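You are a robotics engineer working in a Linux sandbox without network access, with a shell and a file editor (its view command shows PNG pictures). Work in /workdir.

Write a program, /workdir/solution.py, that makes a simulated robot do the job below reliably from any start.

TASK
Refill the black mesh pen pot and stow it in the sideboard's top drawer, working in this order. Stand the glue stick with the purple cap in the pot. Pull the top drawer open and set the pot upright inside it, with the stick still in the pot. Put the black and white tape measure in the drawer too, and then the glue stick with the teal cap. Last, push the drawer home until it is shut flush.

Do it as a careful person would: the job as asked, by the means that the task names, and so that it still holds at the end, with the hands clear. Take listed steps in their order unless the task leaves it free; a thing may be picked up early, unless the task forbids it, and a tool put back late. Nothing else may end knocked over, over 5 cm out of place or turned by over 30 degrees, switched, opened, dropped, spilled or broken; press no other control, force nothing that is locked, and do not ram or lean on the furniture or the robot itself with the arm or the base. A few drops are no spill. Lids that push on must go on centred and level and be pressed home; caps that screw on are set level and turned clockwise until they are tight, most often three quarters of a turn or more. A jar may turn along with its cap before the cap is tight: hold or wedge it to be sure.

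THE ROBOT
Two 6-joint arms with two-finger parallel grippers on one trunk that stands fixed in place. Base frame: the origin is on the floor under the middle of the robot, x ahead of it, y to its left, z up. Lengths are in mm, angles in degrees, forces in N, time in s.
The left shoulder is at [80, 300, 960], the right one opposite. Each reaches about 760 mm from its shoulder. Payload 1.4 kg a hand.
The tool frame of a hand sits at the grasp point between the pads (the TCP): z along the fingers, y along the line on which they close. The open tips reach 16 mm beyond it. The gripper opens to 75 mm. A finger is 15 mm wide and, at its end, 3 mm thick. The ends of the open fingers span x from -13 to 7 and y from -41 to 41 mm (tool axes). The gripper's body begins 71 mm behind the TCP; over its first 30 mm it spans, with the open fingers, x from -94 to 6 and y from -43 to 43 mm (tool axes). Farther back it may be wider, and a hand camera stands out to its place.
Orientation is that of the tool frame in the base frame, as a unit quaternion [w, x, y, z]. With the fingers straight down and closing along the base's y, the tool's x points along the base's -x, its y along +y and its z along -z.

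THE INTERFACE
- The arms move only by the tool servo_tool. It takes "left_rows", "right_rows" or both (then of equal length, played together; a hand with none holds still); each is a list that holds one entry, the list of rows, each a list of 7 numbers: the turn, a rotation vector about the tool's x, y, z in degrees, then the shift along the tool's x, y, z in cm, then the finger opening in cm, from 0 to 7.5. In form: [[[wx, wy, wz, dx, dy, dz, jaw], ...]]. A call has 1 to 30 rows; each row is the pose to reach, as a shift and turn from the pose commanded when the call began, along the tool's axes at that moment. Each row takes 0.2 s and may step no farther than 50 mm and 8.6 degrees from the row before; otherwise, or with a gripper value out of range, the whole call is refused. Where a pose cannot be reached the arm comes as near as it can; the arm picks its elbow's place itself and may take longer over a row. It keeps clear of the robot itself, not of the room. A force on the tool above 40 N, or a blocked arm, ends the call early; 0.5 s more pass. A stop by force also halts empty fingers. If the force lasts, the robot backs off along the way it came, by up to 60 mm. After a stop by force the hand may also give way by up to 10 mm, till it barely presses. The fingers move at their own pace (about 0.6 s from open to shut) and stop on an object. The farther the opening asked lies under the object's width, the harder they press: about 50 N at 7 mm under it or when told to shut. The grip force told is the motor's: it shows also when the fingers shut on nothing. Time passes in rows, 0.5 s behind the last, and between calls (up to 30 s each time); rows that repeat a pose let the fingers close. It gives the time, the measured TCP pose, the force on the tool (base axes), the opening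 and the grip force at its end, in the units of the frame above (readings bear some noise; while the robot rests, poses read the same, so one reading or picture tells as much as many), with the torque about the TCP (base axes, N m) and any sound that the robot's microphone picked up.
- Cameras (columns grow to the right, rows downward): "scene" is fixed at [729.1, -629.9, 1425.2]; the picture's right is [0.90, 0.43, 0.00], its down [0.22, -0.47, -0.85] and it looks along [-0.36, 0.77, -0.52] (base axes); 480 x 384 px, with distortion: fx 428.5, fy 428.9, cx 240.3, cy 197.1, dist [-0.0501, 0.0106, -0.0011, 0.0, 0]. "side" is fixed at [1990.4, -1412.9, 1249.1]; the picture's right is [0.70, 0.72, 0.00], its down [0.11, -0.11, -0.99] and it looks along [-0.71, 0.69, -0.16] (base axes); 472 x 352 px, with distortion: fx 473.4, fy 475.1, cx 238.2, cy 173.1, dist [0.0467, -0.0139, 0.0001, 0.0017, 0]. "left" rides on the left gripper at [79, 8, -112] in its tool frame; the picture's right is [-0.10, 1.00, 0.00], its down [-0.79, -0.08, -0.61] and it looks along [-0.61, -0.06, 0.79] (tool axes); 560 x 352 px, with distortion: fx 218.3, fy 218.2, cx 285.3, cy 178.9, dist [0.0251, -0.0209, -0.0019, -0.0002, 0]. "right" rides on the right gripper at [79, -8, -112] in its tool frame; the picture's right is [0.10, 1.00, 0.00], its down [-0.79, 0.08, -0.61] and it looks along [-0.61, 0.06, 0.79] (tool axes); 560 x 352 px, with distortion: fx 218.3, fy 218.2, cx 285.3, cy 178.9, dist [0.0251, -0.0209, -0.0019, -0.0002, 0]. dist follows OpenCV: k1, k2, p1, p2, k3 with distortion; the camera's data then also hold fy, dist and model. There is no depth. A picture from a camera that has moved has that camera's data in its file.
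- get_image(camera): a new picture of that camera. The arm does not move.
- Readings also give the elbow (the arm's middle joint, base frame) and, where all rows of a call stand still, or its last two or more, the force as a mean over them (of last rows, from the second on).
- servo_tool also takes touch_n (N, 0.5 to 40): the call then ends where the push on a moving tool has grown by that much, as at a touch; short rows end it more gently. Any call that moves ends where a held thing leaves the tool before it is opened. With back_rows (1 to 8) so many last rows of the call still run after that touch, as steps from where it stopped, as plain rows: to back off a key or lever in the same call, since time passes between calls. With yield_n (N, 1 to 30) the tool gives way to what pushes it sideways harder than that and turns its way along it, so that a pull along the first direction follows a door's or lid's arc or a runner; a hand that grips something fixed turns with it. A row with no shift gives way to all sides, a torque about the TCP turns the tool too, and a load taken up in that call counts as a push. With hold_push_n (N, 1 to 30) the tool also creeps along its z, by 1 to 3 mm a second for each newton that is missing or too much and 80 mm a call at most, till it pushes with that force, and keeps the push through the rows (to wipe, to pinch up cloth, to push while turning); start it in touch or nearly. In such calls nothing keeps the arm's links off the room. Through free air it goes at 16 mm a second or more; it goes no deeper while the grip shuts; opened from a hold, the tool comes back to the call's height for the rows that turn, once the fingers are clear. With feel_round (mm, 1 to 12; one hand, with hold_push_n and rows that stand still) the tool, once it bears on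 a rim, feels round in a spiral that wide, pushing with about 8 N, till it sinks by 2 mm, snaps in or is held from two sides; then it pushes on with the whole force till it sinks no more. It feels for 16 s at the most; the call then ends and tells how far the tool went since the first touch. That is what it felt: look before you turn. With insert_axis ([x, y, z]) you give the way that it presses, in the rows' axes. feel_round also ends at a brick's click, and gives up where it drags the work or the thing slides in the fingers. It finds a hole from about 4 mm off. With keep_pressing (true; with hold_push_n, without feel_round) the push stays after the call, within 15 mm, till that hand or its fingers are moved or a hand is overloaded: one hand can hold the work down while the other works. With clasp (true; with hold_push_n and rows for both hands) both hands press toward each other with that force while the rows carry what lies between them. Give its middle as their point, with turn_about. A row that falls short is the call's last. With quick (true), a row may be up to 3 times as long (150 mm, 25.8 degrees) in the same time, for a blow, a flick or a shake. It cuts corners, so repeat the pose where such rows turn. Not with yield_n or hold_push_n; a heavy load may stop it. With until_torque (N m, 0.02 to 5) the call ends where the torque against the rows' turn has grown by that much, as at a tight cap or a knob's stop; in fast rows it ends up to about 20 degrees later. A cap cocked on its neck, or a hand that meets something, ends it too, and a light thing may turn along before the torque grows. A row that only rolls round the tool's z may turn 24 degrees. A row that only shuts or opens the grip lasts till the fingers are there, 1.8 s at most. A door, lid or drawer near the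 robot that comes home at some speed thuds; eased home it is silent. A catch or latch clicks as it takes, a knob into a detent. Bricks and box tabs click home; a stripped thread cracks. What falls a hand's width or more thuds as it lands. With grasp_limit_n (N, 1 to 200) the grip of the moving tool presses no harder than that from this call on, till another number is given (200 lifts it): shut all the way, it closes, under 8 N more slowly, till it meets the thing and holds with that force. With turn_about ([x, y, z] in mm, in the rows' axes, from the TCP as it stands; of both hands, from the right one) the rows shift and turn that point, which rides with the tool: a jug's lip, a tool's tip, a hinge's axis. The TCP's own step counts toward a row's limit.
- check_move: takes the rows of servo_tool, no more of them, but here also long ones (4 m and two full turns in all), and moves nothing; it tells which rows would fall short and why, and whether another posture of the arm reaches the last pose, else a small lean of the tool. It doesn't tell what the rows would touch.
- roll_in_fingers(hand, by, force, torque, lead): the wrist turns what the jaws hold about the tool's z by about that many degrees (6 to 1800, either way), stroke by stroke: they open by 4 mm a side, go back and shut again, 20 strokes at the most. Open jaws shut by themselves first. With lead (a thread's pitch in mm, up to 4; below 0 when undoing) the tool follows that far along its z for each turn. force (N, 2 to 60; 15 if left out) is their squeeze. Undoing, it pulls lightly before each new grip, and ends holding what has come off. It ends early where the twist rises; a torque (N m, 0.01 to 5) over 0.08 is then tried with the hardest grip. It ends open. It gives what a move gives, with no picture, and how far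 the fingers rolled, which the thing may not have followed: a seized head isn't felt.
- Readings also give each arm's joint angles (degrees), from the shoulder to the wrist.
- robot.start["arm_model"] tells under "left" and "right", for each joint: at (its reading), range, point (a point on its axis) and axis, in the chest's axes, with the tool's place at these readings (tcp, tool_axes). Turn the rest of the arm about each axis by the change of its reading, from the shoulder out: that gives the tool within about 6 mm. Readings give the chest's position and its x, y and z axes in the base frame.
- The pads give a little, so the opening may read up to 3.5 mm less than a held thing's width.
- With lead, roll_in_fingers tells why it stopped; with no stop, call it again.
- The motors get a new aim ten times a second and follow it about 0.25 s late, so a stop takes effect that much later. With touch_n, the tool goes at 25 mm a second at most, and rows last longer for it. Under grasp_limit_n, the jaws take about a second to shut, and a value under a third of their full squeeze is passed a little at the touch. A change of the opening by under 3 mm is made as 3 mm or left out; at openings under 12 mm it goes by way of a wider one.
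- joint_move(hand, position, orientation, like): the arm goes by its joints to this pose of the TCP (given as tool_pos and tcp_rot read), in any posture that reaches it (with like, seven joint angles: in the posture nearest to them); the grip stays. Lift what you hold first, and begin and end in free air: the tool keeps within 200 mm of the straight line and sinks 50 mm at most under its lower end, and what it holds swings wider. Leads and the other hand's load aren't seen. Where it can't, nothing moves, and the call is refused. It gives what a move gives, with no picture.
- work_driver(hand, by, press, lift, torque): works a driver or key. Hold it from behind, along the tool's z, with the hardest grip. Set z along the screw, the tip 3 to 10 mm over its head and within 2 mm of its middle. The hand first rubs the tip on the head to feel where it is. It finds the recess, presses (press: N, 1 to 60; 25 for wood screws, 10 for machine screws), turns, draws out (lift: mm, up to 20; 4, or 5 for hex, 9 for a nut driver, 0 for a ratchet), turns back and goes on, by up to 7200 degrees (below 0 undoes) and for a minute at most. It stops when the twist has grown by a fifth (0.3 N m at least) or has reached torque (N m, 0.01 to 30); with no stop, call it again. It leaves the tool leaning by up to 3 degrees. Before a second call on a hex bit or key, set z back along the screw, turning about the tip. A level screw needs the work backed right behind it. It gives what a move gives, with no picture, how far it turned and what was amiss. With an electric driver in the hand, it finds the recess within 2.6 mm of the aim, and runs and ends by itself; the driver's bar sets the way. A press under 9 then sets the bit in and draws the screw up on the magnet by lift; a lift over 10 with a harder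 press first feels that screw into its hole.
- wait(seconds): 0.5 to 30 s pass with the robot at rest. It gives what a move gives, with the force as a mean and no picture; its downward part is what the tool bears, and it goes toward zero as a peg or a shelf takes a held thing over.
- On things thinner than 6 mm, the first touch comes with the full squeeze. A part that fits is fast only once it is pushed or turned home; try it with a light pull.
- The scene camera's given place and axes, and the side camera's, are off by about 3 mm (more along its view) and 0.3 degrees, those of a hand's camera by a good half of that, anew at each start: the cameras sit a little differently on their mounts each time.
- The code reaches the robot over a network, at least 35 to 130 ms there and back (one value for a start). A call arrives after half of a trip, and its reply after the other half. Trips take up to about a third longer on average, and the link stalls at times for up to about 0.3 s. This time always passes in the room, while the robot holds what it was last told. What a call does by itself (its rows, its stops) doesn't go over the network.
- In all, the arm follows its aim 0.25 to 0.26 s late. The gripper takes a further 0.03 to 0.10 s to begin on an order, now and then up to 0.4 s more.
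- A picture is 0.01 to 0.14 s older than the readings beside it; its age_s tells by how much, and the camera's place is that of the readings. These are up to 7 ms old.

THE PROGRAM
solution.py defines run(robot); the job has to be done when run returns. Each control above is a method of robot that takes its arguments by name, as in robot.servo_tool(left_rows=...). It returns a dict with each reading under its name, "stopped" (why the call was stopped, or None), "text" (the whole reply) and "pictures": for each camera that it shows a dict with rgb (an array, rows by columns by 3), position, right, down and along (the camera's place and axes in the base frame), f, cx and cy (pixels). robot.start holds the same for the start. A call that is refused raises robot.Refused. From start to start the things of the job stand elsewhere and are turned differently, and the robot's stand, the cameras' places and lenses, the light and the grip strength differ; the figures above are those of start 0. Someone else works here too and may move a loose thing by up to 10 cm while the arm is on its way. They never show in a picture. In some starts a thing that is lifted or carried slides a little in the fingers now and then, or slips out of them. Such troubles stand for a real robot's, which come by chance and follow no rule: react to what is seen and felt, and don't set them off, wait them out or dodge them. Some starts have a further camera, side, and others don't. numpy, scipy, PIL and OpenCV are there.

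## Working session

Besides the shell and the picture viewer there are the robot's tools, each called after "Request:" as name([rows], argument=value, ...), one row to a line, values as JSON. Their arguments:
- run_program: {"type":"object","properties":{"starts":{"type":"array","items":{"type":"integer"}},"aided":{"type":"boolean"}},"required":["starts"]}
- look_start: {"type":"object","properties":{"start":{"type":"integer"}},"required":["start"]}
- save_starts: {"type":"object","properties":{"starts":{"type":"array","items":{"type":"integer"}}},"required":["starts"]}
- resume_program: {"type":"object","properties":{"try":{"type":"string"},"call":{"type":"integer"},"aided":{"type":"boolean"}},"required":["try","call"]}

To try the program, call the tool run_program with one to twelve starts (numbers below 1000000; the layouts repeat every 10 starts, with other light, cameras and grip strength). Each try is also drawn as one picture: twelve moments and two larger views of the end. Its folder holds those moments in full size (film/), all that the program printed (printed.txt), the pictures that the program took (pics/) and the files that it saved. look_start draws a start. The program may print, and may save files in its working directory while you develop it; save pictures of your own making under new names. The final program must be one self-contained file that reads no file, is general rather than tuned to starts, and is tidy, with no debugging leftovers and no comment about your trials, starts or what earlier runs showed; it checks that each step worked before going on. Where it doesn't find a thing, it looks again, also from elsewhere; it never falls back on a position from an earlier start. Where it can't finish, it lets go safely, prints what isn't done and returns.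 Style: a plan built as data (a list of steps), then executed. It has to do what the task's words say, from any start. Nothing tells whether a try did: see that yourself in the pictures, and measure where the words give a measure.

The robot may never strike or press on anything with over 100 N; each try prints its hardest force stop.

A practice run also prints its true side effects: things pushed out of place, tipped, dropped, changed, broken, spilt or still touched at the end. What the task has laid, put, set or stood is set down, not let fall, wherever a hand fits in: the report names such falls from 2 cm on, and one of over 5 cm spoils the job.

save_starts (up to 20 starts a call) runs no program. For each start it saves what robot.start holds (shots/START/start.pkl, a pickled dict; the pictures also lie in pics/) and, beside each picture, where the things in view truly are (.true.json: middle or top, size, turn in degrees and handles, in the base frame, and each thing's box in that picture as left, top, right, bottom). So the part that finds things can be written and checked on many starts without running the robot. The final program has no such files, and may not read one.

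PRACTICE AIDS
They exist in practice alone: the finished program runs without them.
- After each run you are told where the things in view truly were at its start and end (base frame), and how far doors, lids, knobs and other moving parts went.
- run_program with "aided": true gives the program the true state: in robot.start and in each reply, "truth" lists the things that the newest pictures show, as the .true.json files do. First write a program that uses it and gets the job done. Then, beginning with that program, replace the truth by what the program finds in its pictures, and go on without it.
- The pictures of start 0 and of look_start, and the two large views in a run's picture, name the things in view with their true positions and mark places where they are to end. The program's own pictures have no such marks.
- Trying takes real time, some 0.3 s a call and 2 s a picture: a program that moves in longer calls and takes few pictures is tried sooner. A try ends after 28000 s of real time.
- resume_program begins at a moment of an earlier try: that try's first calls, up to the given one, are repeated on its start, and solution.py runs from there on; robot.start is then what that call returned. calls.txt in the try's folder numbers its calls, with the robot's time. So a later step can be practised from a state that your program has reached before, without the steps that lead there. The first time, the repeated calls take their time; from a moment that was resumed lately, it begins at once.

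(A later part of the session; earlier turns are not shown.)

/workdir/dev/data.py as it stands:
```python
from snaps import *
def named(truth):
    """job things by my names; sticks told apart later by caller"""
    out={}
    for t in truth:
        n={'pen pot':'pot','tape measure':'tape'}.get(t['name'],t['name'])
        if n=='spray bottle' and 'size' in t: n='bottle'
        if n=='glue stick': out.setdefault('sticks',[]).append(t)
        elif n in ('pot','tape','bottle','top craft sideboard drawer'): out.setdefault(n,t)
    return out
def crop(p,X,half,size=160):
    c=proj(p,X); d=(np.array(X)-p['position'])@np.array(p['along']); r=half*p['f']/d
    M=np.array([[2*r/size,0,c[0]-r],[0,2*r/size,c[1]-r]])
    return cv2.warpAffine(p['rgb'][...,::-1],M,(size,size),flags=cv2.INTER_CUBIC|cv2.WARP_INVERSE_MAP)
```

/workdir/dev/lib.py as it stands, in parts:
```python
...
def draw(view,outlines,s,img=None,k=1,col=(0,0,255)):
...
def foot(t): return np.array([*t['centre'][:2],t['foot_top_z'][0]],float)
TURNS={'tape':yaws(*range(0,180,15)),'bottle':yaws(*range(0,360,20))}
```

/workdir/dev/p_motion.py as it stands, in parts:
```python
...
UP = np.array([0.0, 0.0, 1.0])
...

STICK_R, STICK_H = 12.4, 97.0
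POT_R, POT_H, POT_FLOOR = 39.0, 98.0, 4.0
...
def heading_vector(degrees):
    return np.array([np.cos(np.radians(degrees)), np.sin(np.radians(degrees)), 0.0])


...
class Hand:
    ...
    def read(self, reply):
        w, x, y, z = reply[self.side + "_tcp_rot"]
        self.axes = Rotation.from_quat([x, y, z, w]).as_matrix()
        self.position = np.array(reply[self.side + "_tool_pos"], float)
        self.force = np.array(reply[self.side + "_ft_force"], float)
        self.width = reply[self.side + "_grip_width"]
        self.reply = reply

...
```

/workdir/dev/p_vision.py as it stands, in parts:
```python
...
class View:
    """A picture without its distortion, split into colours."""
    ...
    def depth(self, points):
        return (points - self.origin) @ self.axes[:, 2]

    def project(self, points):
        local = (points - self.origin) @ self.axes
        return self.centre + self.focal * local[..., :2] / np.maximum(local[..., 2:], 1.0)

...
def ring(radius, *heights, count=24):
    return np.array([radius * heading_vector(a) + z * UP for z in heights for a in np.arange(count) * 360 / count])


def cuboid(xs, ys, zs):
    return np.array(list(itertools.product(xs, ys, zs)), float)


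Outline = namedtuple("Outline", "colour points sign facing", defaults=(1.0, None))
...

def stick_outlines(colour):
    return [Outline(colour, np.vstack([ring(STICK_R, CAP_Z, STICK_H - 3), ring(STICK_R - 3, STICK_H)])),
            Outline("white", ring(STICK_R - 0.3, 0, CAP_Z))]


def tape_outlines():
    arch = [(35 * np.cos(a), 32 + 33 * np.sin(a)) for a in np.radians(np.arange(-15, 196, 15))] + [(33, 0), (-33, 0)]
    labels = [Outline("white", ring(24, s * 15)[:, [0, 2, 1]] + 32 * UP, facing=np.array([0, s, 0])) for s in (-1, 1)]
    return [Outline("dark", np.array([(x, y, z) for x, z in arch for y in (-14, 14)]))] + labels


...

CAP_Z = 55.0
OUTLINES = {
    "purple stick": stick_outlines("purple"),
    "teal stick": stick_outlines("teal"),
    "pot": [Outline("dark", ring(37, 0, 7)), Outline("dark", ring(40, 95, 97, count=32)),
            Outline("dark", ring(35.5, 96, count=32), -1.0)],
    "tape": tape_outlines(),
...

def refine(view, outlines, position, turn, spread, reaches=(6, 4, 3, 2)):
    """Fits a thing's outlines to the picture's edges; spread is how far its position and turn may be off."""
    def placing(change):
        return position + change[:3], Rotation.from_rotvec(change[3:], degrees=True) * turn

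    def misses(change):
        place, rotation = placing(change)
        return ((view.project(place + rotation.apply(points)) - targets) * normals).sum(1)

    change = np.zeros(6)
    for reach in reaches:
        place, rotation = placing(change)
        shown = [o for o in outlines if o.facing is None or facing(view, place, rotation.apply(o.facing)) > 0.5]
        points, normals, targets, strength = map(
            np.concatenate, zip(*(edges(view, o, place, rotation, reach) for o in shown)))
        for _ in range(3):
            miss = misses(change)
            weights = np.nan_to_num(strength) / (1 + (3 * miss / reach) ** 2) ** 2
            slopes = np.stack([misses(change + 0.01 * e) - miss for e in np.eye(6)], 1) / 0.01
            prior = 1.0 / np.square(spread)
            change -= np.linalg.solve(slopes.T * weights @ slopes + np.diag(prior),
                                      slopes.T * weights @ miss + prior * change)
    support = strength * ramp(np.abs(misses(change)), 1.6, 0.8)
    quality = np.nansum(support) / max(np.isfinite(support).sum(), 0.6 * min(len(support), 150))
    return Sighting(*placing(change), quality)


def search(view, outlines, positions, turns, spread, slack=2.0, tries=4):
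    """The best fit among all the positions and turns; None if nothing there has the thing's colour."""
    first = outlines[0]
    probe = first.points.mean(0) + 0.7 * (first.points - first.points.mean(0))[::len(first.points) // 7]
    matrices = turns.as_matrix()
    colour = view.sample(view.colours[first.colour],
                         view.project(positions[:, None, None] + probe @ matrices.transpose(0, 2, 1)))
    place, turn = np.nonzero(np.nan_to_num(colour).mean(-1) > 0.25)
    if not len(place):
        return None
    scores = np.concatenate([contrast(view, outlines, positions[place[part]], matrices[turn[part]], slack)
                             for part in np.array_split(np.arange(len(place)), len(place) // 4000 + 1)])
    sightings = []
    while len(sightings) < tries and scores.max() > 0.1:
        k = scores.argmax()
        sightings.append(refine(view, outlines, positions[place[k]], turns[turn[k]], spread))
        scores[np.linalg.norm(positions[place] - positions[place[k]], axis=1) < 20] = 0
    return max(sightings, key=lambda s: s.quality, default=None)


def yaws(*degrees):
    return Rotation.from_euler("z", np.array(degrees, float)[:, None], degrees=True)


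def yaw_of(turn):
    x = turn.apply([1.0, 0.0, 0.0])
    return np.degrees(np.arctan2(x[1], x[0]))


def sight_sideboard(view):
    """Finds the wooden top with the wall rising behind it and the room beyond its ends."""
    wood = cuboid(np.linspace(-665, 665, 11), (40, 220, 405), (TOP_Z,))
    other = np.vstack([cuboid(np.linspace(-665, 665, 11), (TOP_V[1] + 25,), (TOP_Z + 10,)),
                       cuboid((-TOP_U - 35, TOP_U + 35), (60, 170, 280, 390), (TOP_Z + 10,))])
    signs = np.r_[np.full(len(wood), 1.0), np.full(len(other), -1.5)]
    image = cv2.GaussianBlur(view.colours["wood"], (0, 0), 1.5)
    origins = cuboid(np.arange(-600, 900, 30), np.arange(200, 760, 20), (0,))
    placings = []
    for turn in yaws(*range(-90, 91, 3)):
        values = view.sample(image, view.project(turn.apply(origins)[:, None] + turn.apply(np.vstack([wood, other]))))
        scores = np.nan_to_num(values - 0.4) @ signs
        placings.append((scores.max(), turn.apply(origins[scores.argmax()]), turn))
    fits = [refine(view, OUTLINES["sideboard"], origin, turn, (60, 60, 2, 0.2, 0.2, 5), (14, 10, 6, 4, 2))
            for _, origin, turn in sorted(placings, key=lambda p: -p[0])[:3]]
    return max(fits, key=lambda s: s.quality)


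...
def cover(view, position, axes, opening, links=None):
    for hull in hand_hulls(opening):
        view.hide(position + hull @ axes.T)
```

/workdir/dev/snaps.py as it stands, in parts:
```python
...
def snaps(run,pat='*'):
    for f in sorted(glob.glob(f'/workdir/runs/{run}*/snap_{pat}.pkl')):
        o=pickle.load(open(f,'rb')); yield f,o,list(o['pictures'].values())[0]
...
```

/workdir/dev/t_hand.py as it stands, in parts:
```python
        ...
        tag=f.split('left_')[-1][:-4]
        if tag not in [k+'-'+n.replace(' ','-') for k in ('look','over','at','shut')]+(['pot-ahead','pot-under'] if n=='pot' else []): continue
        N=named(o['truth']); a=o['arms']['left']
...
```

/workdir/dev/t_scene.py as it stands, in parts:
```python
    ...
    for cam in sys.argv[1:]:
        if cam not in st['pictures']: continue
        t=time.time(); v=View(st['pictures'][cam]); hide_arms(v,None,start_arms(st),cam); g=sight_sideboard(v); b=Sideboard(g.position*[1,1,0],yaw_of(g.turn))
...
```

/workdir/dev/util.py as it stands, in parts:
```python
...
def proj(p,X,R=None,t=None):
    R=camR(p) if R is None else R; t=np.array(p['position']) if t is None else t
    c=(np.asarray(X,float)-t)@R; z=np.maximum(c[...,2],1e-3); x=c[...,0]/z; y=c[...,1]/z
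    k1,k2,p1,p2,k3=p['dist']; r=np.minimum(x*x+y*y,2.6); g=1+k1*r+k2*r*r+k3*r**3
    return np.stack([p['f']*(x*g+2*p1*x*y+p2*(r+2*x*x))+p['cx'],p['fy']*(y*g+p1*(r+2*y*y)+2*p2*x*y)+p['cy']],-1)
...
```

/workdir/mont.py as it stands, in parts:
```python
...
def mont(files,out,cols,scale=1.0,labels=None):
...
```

View /workdir/view/a.png

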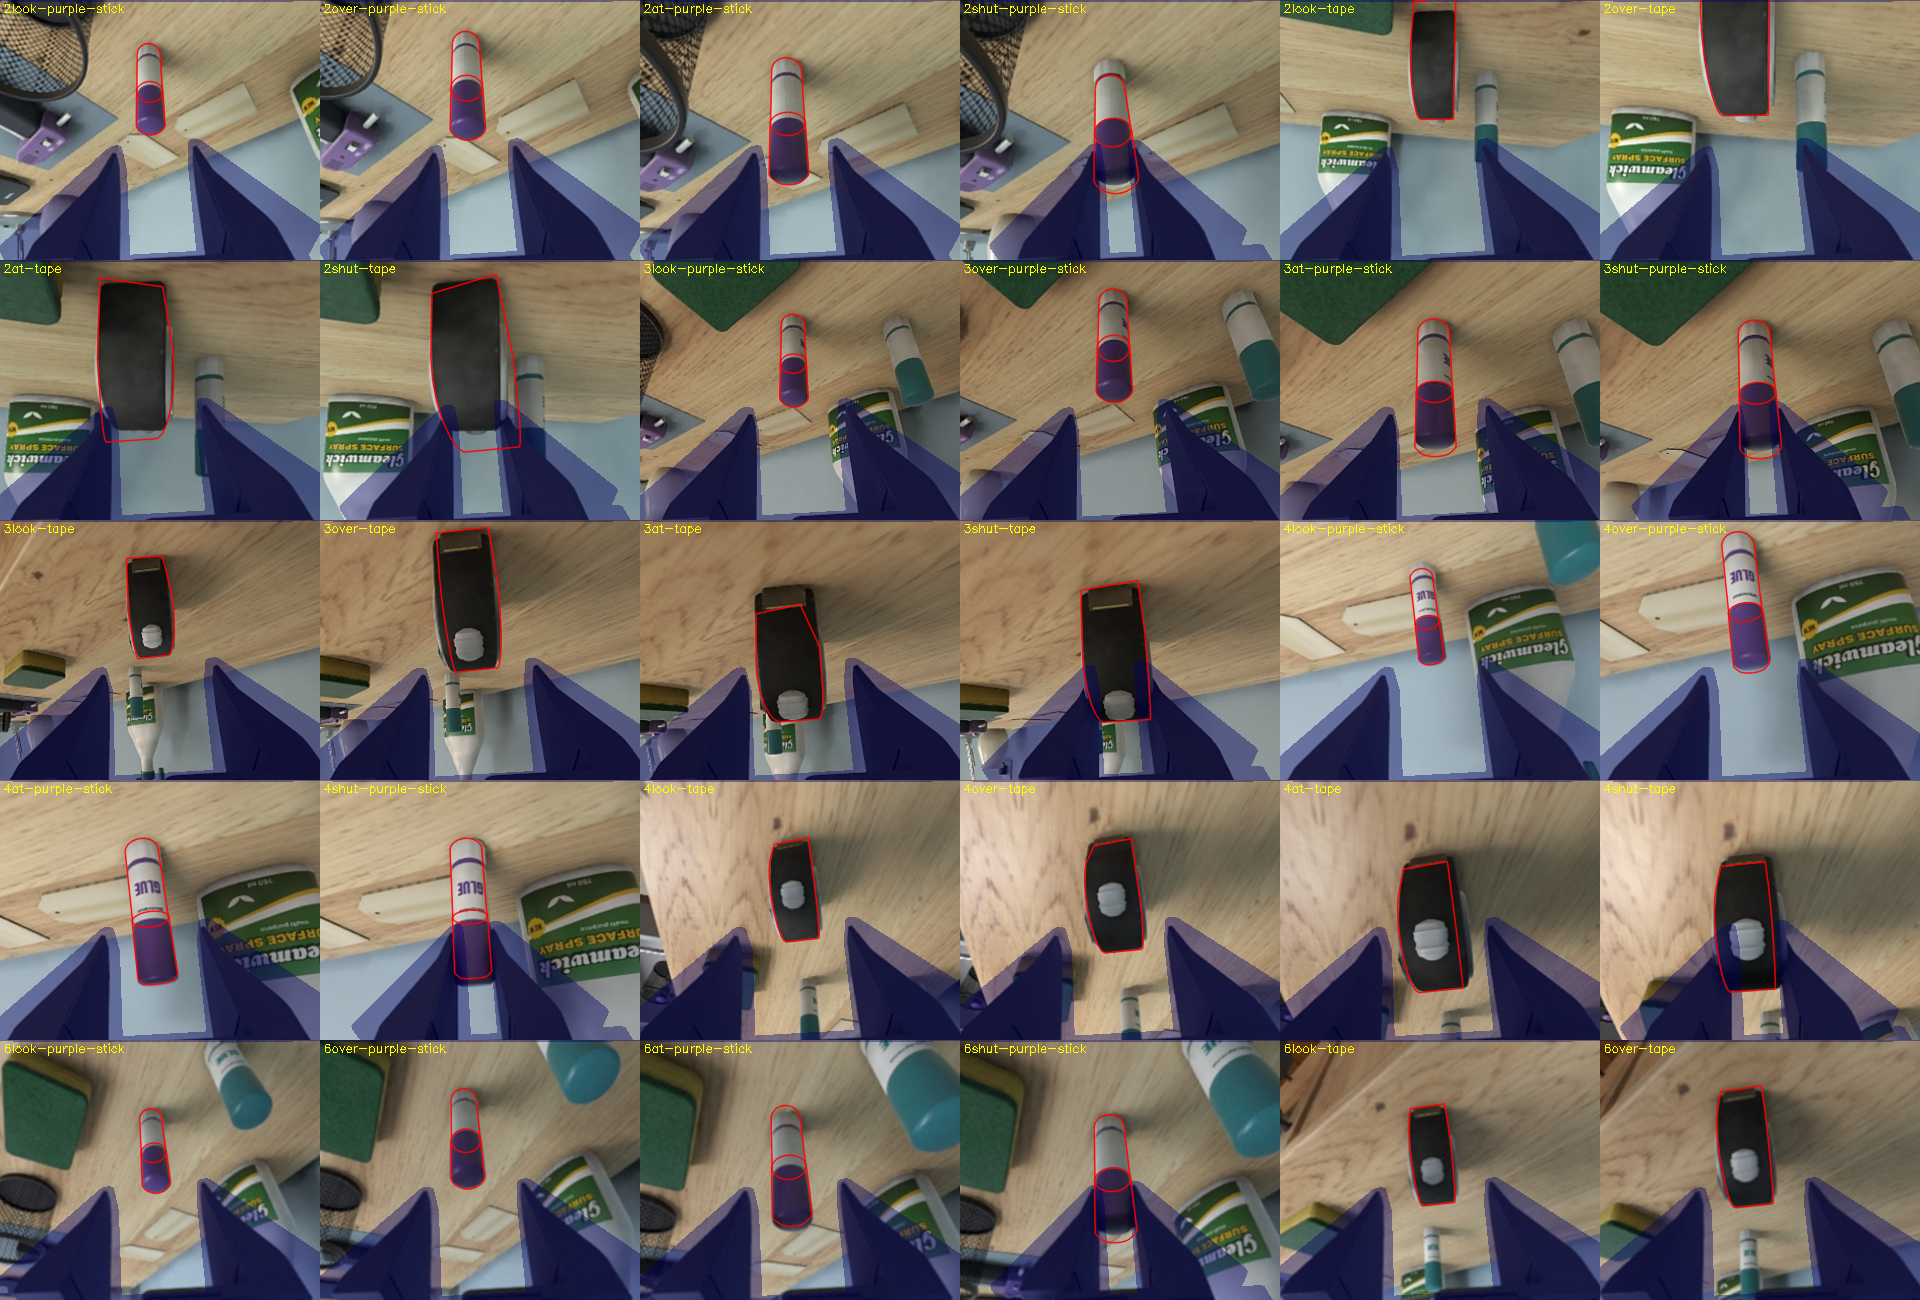

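```bash
cd /workdir/dev; python3 - <<'E'
s=open('p_vision.py').read()
s=s.replace('''def refine(view, outlines, position, turn, spread, reaches=(6, 4, 3, 2)):
    """Fits a thing's outlines to the picture's edges; spread is how far its position and turn may be off."""''','''def refine(view, outlines, position, turn, spread, slack):
    """Fits a thing's outlines to edges up to slack mm away; spread is how far its position and turn may be off."""''')
s=s.replace('''    for reach in reaches:
''','''    widest = np.clip(slack * view.focal[0] / np.linalg.norm(position - view.origin), 4, 16)
    for reach in np.round(np.geomspace(widest, 2, 6)):
''')
s=s.replace("turns[turn[k]], spread))","turns[turn[k]], spread, 3 * slack))").replace("(14, 10, 6, 4, 2))","50)")
s=s.replace("    support = strength * ramp","    refine.miss = misses(change)[np.nan_to_num(strength) > .5]\n    support = strength * ramp")
open('p_vision.py','w').write(s)
E
cat > calib.py <<'E'
from lib import *
from scipy.optimize import minimize
def collect(names,tags):
    out=[]
    for r in ('003','005','006'):
        for f,o,p in snaps(r,'*left*'):
            tag=f.split('left_')[-1][:-4]
            for n in names:
                if not any(tag==k.replace('#',n.replace(' ','-')) for k in tags): continue
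                N=named(o['truth']); a=o['arms']['left']; T=N.get('sticks',[]) if 'stick' in n else [N[n]] if n in N else []
                if not T: continue
                t=min(T,key=lambda t:np.linalg.norm(foot(t)[:2]-a['p'][:2]))
                if t.get('tilt',0)>3: continue
                v=View(p); cover(v,a['p'],a['R'],a['width'])
                if not 30<v.project(np.array(t['centre']))[0]<530 or v.depth(np.array(t['centre']))>330: continue
                s=search(v,OUTLINES[n],foot(t)+cuboid(range(-50,51,5),range(-50,51,5),(-10,0,10)),TURNS.get(n,yaws(0)),(30,30,10,3,3,30),slack=3)
                if s and s.quality>.5: out.append([v,n,s,t])
    print(len(out),'pictures'); return out
def tune(D,make,x,steps):
    def cost(x,keep=False):
        c=[]
        for d in D:
            v,n,s,t=d; r=refine(v,make(n,*x),s.position,yaws(yaw_of(s.turn))[0],(30,30,10,3,3,30),6); c.append(r.quality-.5*np.minimum(np.abs(refine.miss),1.5).mean())
            if keep: d[2]=r
        return np.mean(c)
    x=np.array(x,float); best=cost(x,True); best=cost(x); print(x,best)
    for k in (1,1,.5):
        for i in range(len(x)):
            for sg in (1,-1):
                moved=False
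                while True:
                    y=x.copy(); y[i]+=sg*k*steps[i]; c=cost(y)
                    if c<=best+2e-4: break
                    x,best,moved=y,c,True
                if moved: break
        cost(x,True); best=cost(x); print(np.round(x,2).tolist(),best,flush=True)
    print('mean z err',np.mean([d[2].position[2]-foot(d[3])[2] for d in D]),'q',np.mean([d[2].quality for d in D]))
if sys.argv[1]=='stick':
    D=collect(['purple stick','teal stick'],['look-#','over-#','at-#'])
    def make(n,rc,rt,cz,bev,rb,rf):
        return [Outline(n.split()[0],np.vstack([ring(rc,cz),ring(rt,97-bev),ring(rt-bev,97)])),Outline('white',np.vstack([ring(rf,0),ring(rb,cz)]))]
    tune(D,make,[12.4,12.4,58,3,12.1,12.1],[.3,.3,1,1,.3,.3])
if sys.argv[1]=='pot':
    D=collect(['pot'],['look-#','over-#','at-#','pot-ahead','pot-under','look-purple-stick','survey'])
    def make(n,rb,hb,ri,z0,zi):
        return [Outline("dark", ring(rb, 0, hb,count=32)), Outline("dark", ring(40, z0, 97, count=32)), Outline("dark", ring(ri, zi, count=32), -1.0)]
    tune(D,make,[37,7,35.5,95,96],[.5,1,.5,1,1])
if sys.argv[1]=='tape':
    D=collect(['tape'],['look-#','over-#','at-#','survey'])
    def make(n,a,b,zc,f,w,bev,rl,yl):
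        def arch(k): return [((a-k)*np.cos(t), zc+(b-k)*np.sin(t)) for t in np.radians(np.arange(-15,196,15))]+[(f-k,k),(k-f,k)]
        return [Outline("dark", np.array([(x,s*y,z) for k,y in ((0,w-bev),(bev,w)) for x,z in arch(k) for s in (-1,1)]))]+[Outline("white", ring(rl, s*yl)[:, [0, 2, 1]] + zc * UP, facing=np.array([0, s, 0])) for s in (-1, 1)]
    tune(D,make,[35,33,32,33,14.5,1,24,15],[1,1,1,1,.5,1,1,.5])
E
(python3 calib.py stick > /tmp/c1; python3 calib.py pot > /tmp/c2) & python3 calib.py tape > /tmp/c3; wait; tail -n 7 /tmp/c1 /tmp/c2 /tmp/c3
```

```text
==> /tmp/c1 <==
33 pictures
[12.4 12.4 58.   3.  12.1 12.1] 0.5357663069165182
[12.1, 12.4, 58.0, 3.0, 12.7, 12.4] 0.6069619885683969
[12.1, 12.7, 58.0, 2.0, 12.7, 12.7] 0.626788107068724
[12.25, 12.85, 58.0, 2.0, 12.7, 12.7] 0.632028987699495
mean z err -3.246496791302048 q 0.7846207215785995

==> /tmp/c2 <==
10 pictures
[37.   7.  35.5 95.  96. ] 0.16210656122212616
[40.0, 7.0, 35.5, 92.0, 96.0] 0.40095656935596224
[40.5, 7.0, 36.0, 92.0, 96.0] 0.41800719804009717
[40.75, 7.0, 36.0, 91.5, 95.0] 0.4301718390697962
mean z err 0.9944336277936827 q 0.6880498350184664

==> /tmp/c3 <==
24 pictures
[35.  33.  32.  33.  14.5  1.  24.  15. ] 0.5546921472582776
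[32.0, 33.0, 32.0, 33.0, 14.5, 2.0, 27.0, 16.0] 0.6040421681675903
[32.0, 31.0, 32.0, 33.0, 14.5, 2.0, 26.0, 16.0] 0.6023295849996079
[31.5, 29.5, 31.5, 33.0, 14.5, 2.0, 26.0, 16.0] 0.6206012722553146
mean z err 13.799601312815179 q 0.7886429800668272
```

```bash
cd /workdir/dev; python3 - <<'E'
s=open('p_vision.py').read()
a=s.index('def stick_outlines'); b=s.index('def tape_outlines')
s=s[:a]+'''def stick_outlines(colour):
    return [Outline(colour, np.vstack([ring(STICK_R, CAP_Z, STICK_H - 2), ring(STICK_R - 2, STICK_H)])),
            Outline("white", ring(STICK_R, 0, CAP_Z))]


'''+s[b:]
s=s.replace('CAP_Z = 55.0','CAP_Z = 58.0').replace('''Outline("dark", ring(37, 0, 7)), Outline("dark", ring(40, 95, 97, count=32)),
            Outline("dark", ring(35.5, 96, count=32), -1.0)''','''Outline("dark", ring(40, 0, 7, count=32)), Outline("dark", ring(40, 92, 97, count=32)),
            Outline("dark", ring(36, 95, count=32), -1.0)''')
open('p_vision.py','w').write(s)
E
sed -i 's/STICK_R, STICK_H = 12.4/STICK_R, STICK_H = 12.5/' p_motion.py
sed -i 's/tune(D,make,\[37,7,35.5,95,96\]/tune(D,make,[40,7,36,92,95]/' calib.py
python3 calib.py pot > /tmp/c2 &
python3 - <<'E'
from lib import *
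ims=[];lab=[];L=[]
for r in ('002','003','004','005','006'):
    for f,o,p in snaps(r,'*'):
        N=named(o.get('truth',[]))
        if 'tape' not in N or 'arms' not in o: continue
        t=N['tape']; c=np.array(t['centre']); d=(c-p['position'])@np.array(p['along']); uv=proj(p,c)
        if not(0<d<420 and 40<uv[0]<520 and 30<uv[1]<230) or t.get('tilt',0)>3: continue
        w=(p['position']-c)/np.linalg.norm(p['position']-c); side=abs(w@heading_vector(t['yaw']+90))
        L.append((side/d,f,o,p,t))
L.sort(key=lambda x:-x[0]); last=None
for k,f,o,p,t in L[:40:4]:
    v=View(p); s=search(v,OUTLINES['tape'],foot(t)+cuboid(range(-50,51,5),range(-50,51,5),(-10,0,10)),TURNS['tape'],(30,30,10,3,3,30),slack=3)
    img=draw(v,OUTLINES['tape'],s,k=5); c=(v.project(s.position+33*Z)+.5)*5; ims.append(cv2.getRectSubPix(img,(340,340),tuple(c))[::-1,::-1].copy()); lab.append('%s q%.2f dz %.0f'%(f[14:24],s.quality,s.position[2]-foot(t)[2]))
mont(ims,'/workdir/view/a.png',5,1,lab)
E
wait; cat /tmp/c2
```

```text
20 pictures
[40.  7. 36. 92. 95.] 0.292045725550304
[41.0, 7.0, 35.5, 91.0, 94.0] 0.339719429607802
[41.0, 7.0, 35.5, 90.0, 93.0] 0.34532666932809897
[41.0, 8.0, 36.25, 88.5, 93.0] 0.3796976316461369
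mean z err 0.34867964080282265 q 0.6576634454449941Traceback (most recent call last):
  File "<stdin>", line 14, in <module>
AttributeError: 'NoneType' object has no attribute 'position'
```

View /workdir/view/a.png

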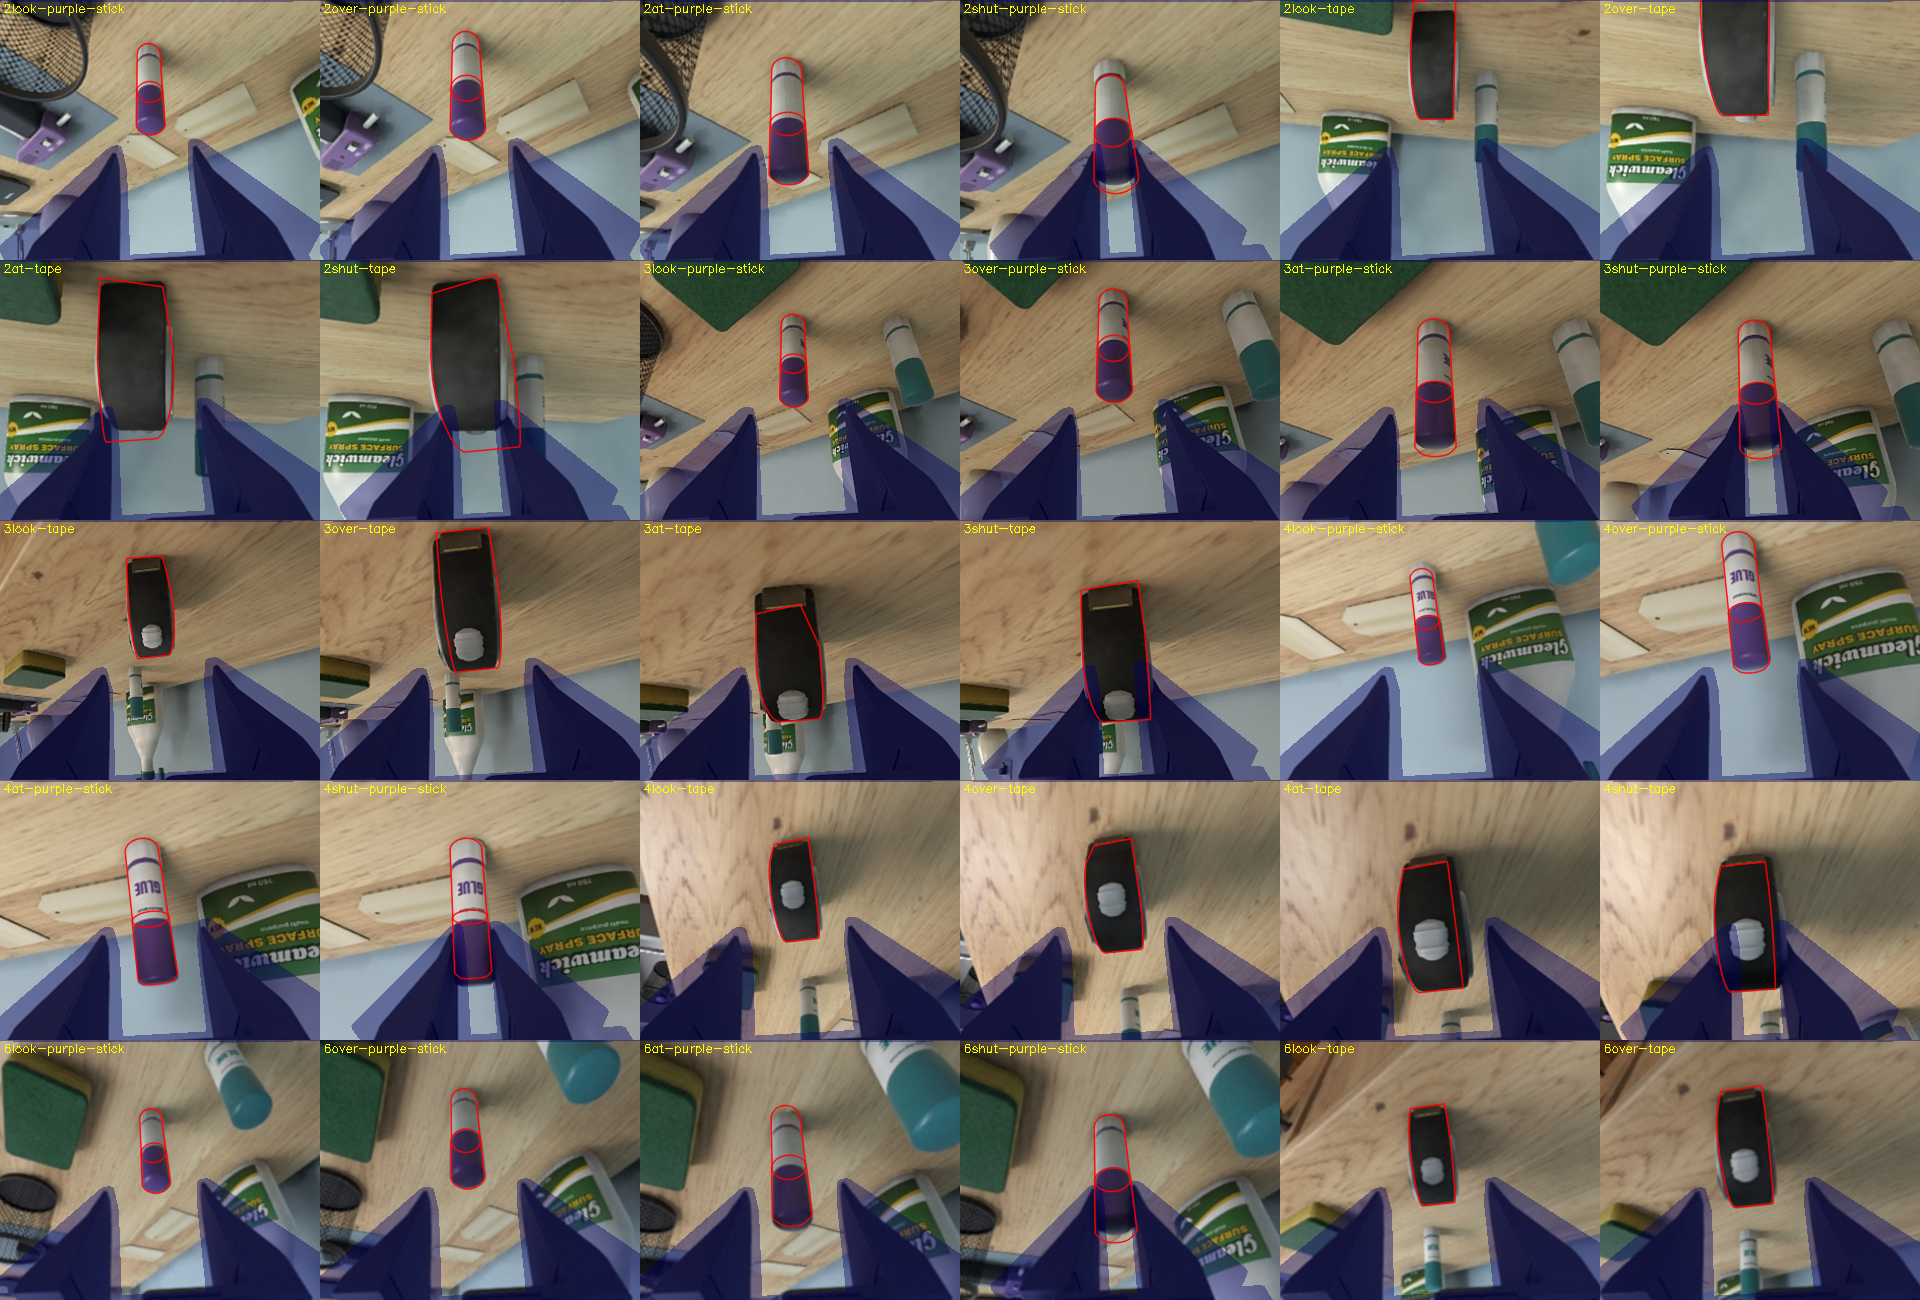

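```bash
cd /workdir/dev; rm -f ../view/a.png; cat > t_shape.py <<'E'
from lib import *
ims=[];lab=[];L=[]
for r in ('003','005','006'):
    for f,o,p in snaps(r,'*left*'):
        N=named(o.get('truth',[]))
        if 'tape' not in N or 'arms' not in o: continue
        t=N['tape']; c=np.array(t['centre']); d=(c-p['position'])@np.array(p['along']); uv=proj(p,c)
        if not(0<d<420 and 40<uv[0]<520 and 30<uv[1]<230) or t.get('tilt',0)>3: continue
        w=(p['position']-c)/np.linalg.norm(p['position']-c); side=abs(w@heading_vector(t['yaw']+90))
        L.append((side/d,f,o,p,t))
L.sort(key=lambda x:-x[0])
for k,f,o,p,t in L[::3]:
    v=View(p); s=search(v,OUTLINES['tape'],foot(t)+cuboid(range(-50,51,5),range(-50,51,5),(-10,0,10)),TURNS['tape'],(30,30,10,3,3,30),slack=3)
    if s is None or s.quality<.4: continue
    img=draw(v,OUTLINES['tape'],s,k=4); c=(v.project(s.position+33*Z)+.5)*4; ims.append(cv2.getRectSubPix(img,(300,300),tuple(c))[::-1,::-1].copy()); lab.append('%s q%.2f dz %.0f'%(f[14:24],s.quality,s.position[2]-foot(t)[2]))
    if len(ims)==5: break
for r,pat in (('006_start4','*look-pot*'),('006_start4','*over-pot*'),('006_start7','*look-pot*'),('006_start7','*at-pot*'),('006_start6','*pot-ahead*')):
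    for f,o,p in snaps(r,pat):
        t=named(o['truth'])['pot']; v=View(p); a=o['arms']['left']; cover(v,a['p'],a['R'],a['width'])
        s=search(v,OUTLINES['pot'],foot(t)+cuboid(range(-50,51,5),range(-50,51,5),(-10,0,10)),yaws(0),(30,30,10,3,3,30),slack=3)
        img=draw(v,OUTLINES['pot'],s,k=2); c=(v.project(s.position+55*Z)+.5)*2; ims.append(cv2.getRectSubPix(img,(300,300),tuple(c))[::-1,::-1].copy()); lab.append('%s q%.2f dz %.0f'%(f[14:24],s.quality,s.position[2]-foot(t)[2]))
mont(ims,'/workdir/view/a.png',5,1,lab)
E
python3 t_shape.py
```

```text
(no output)
```

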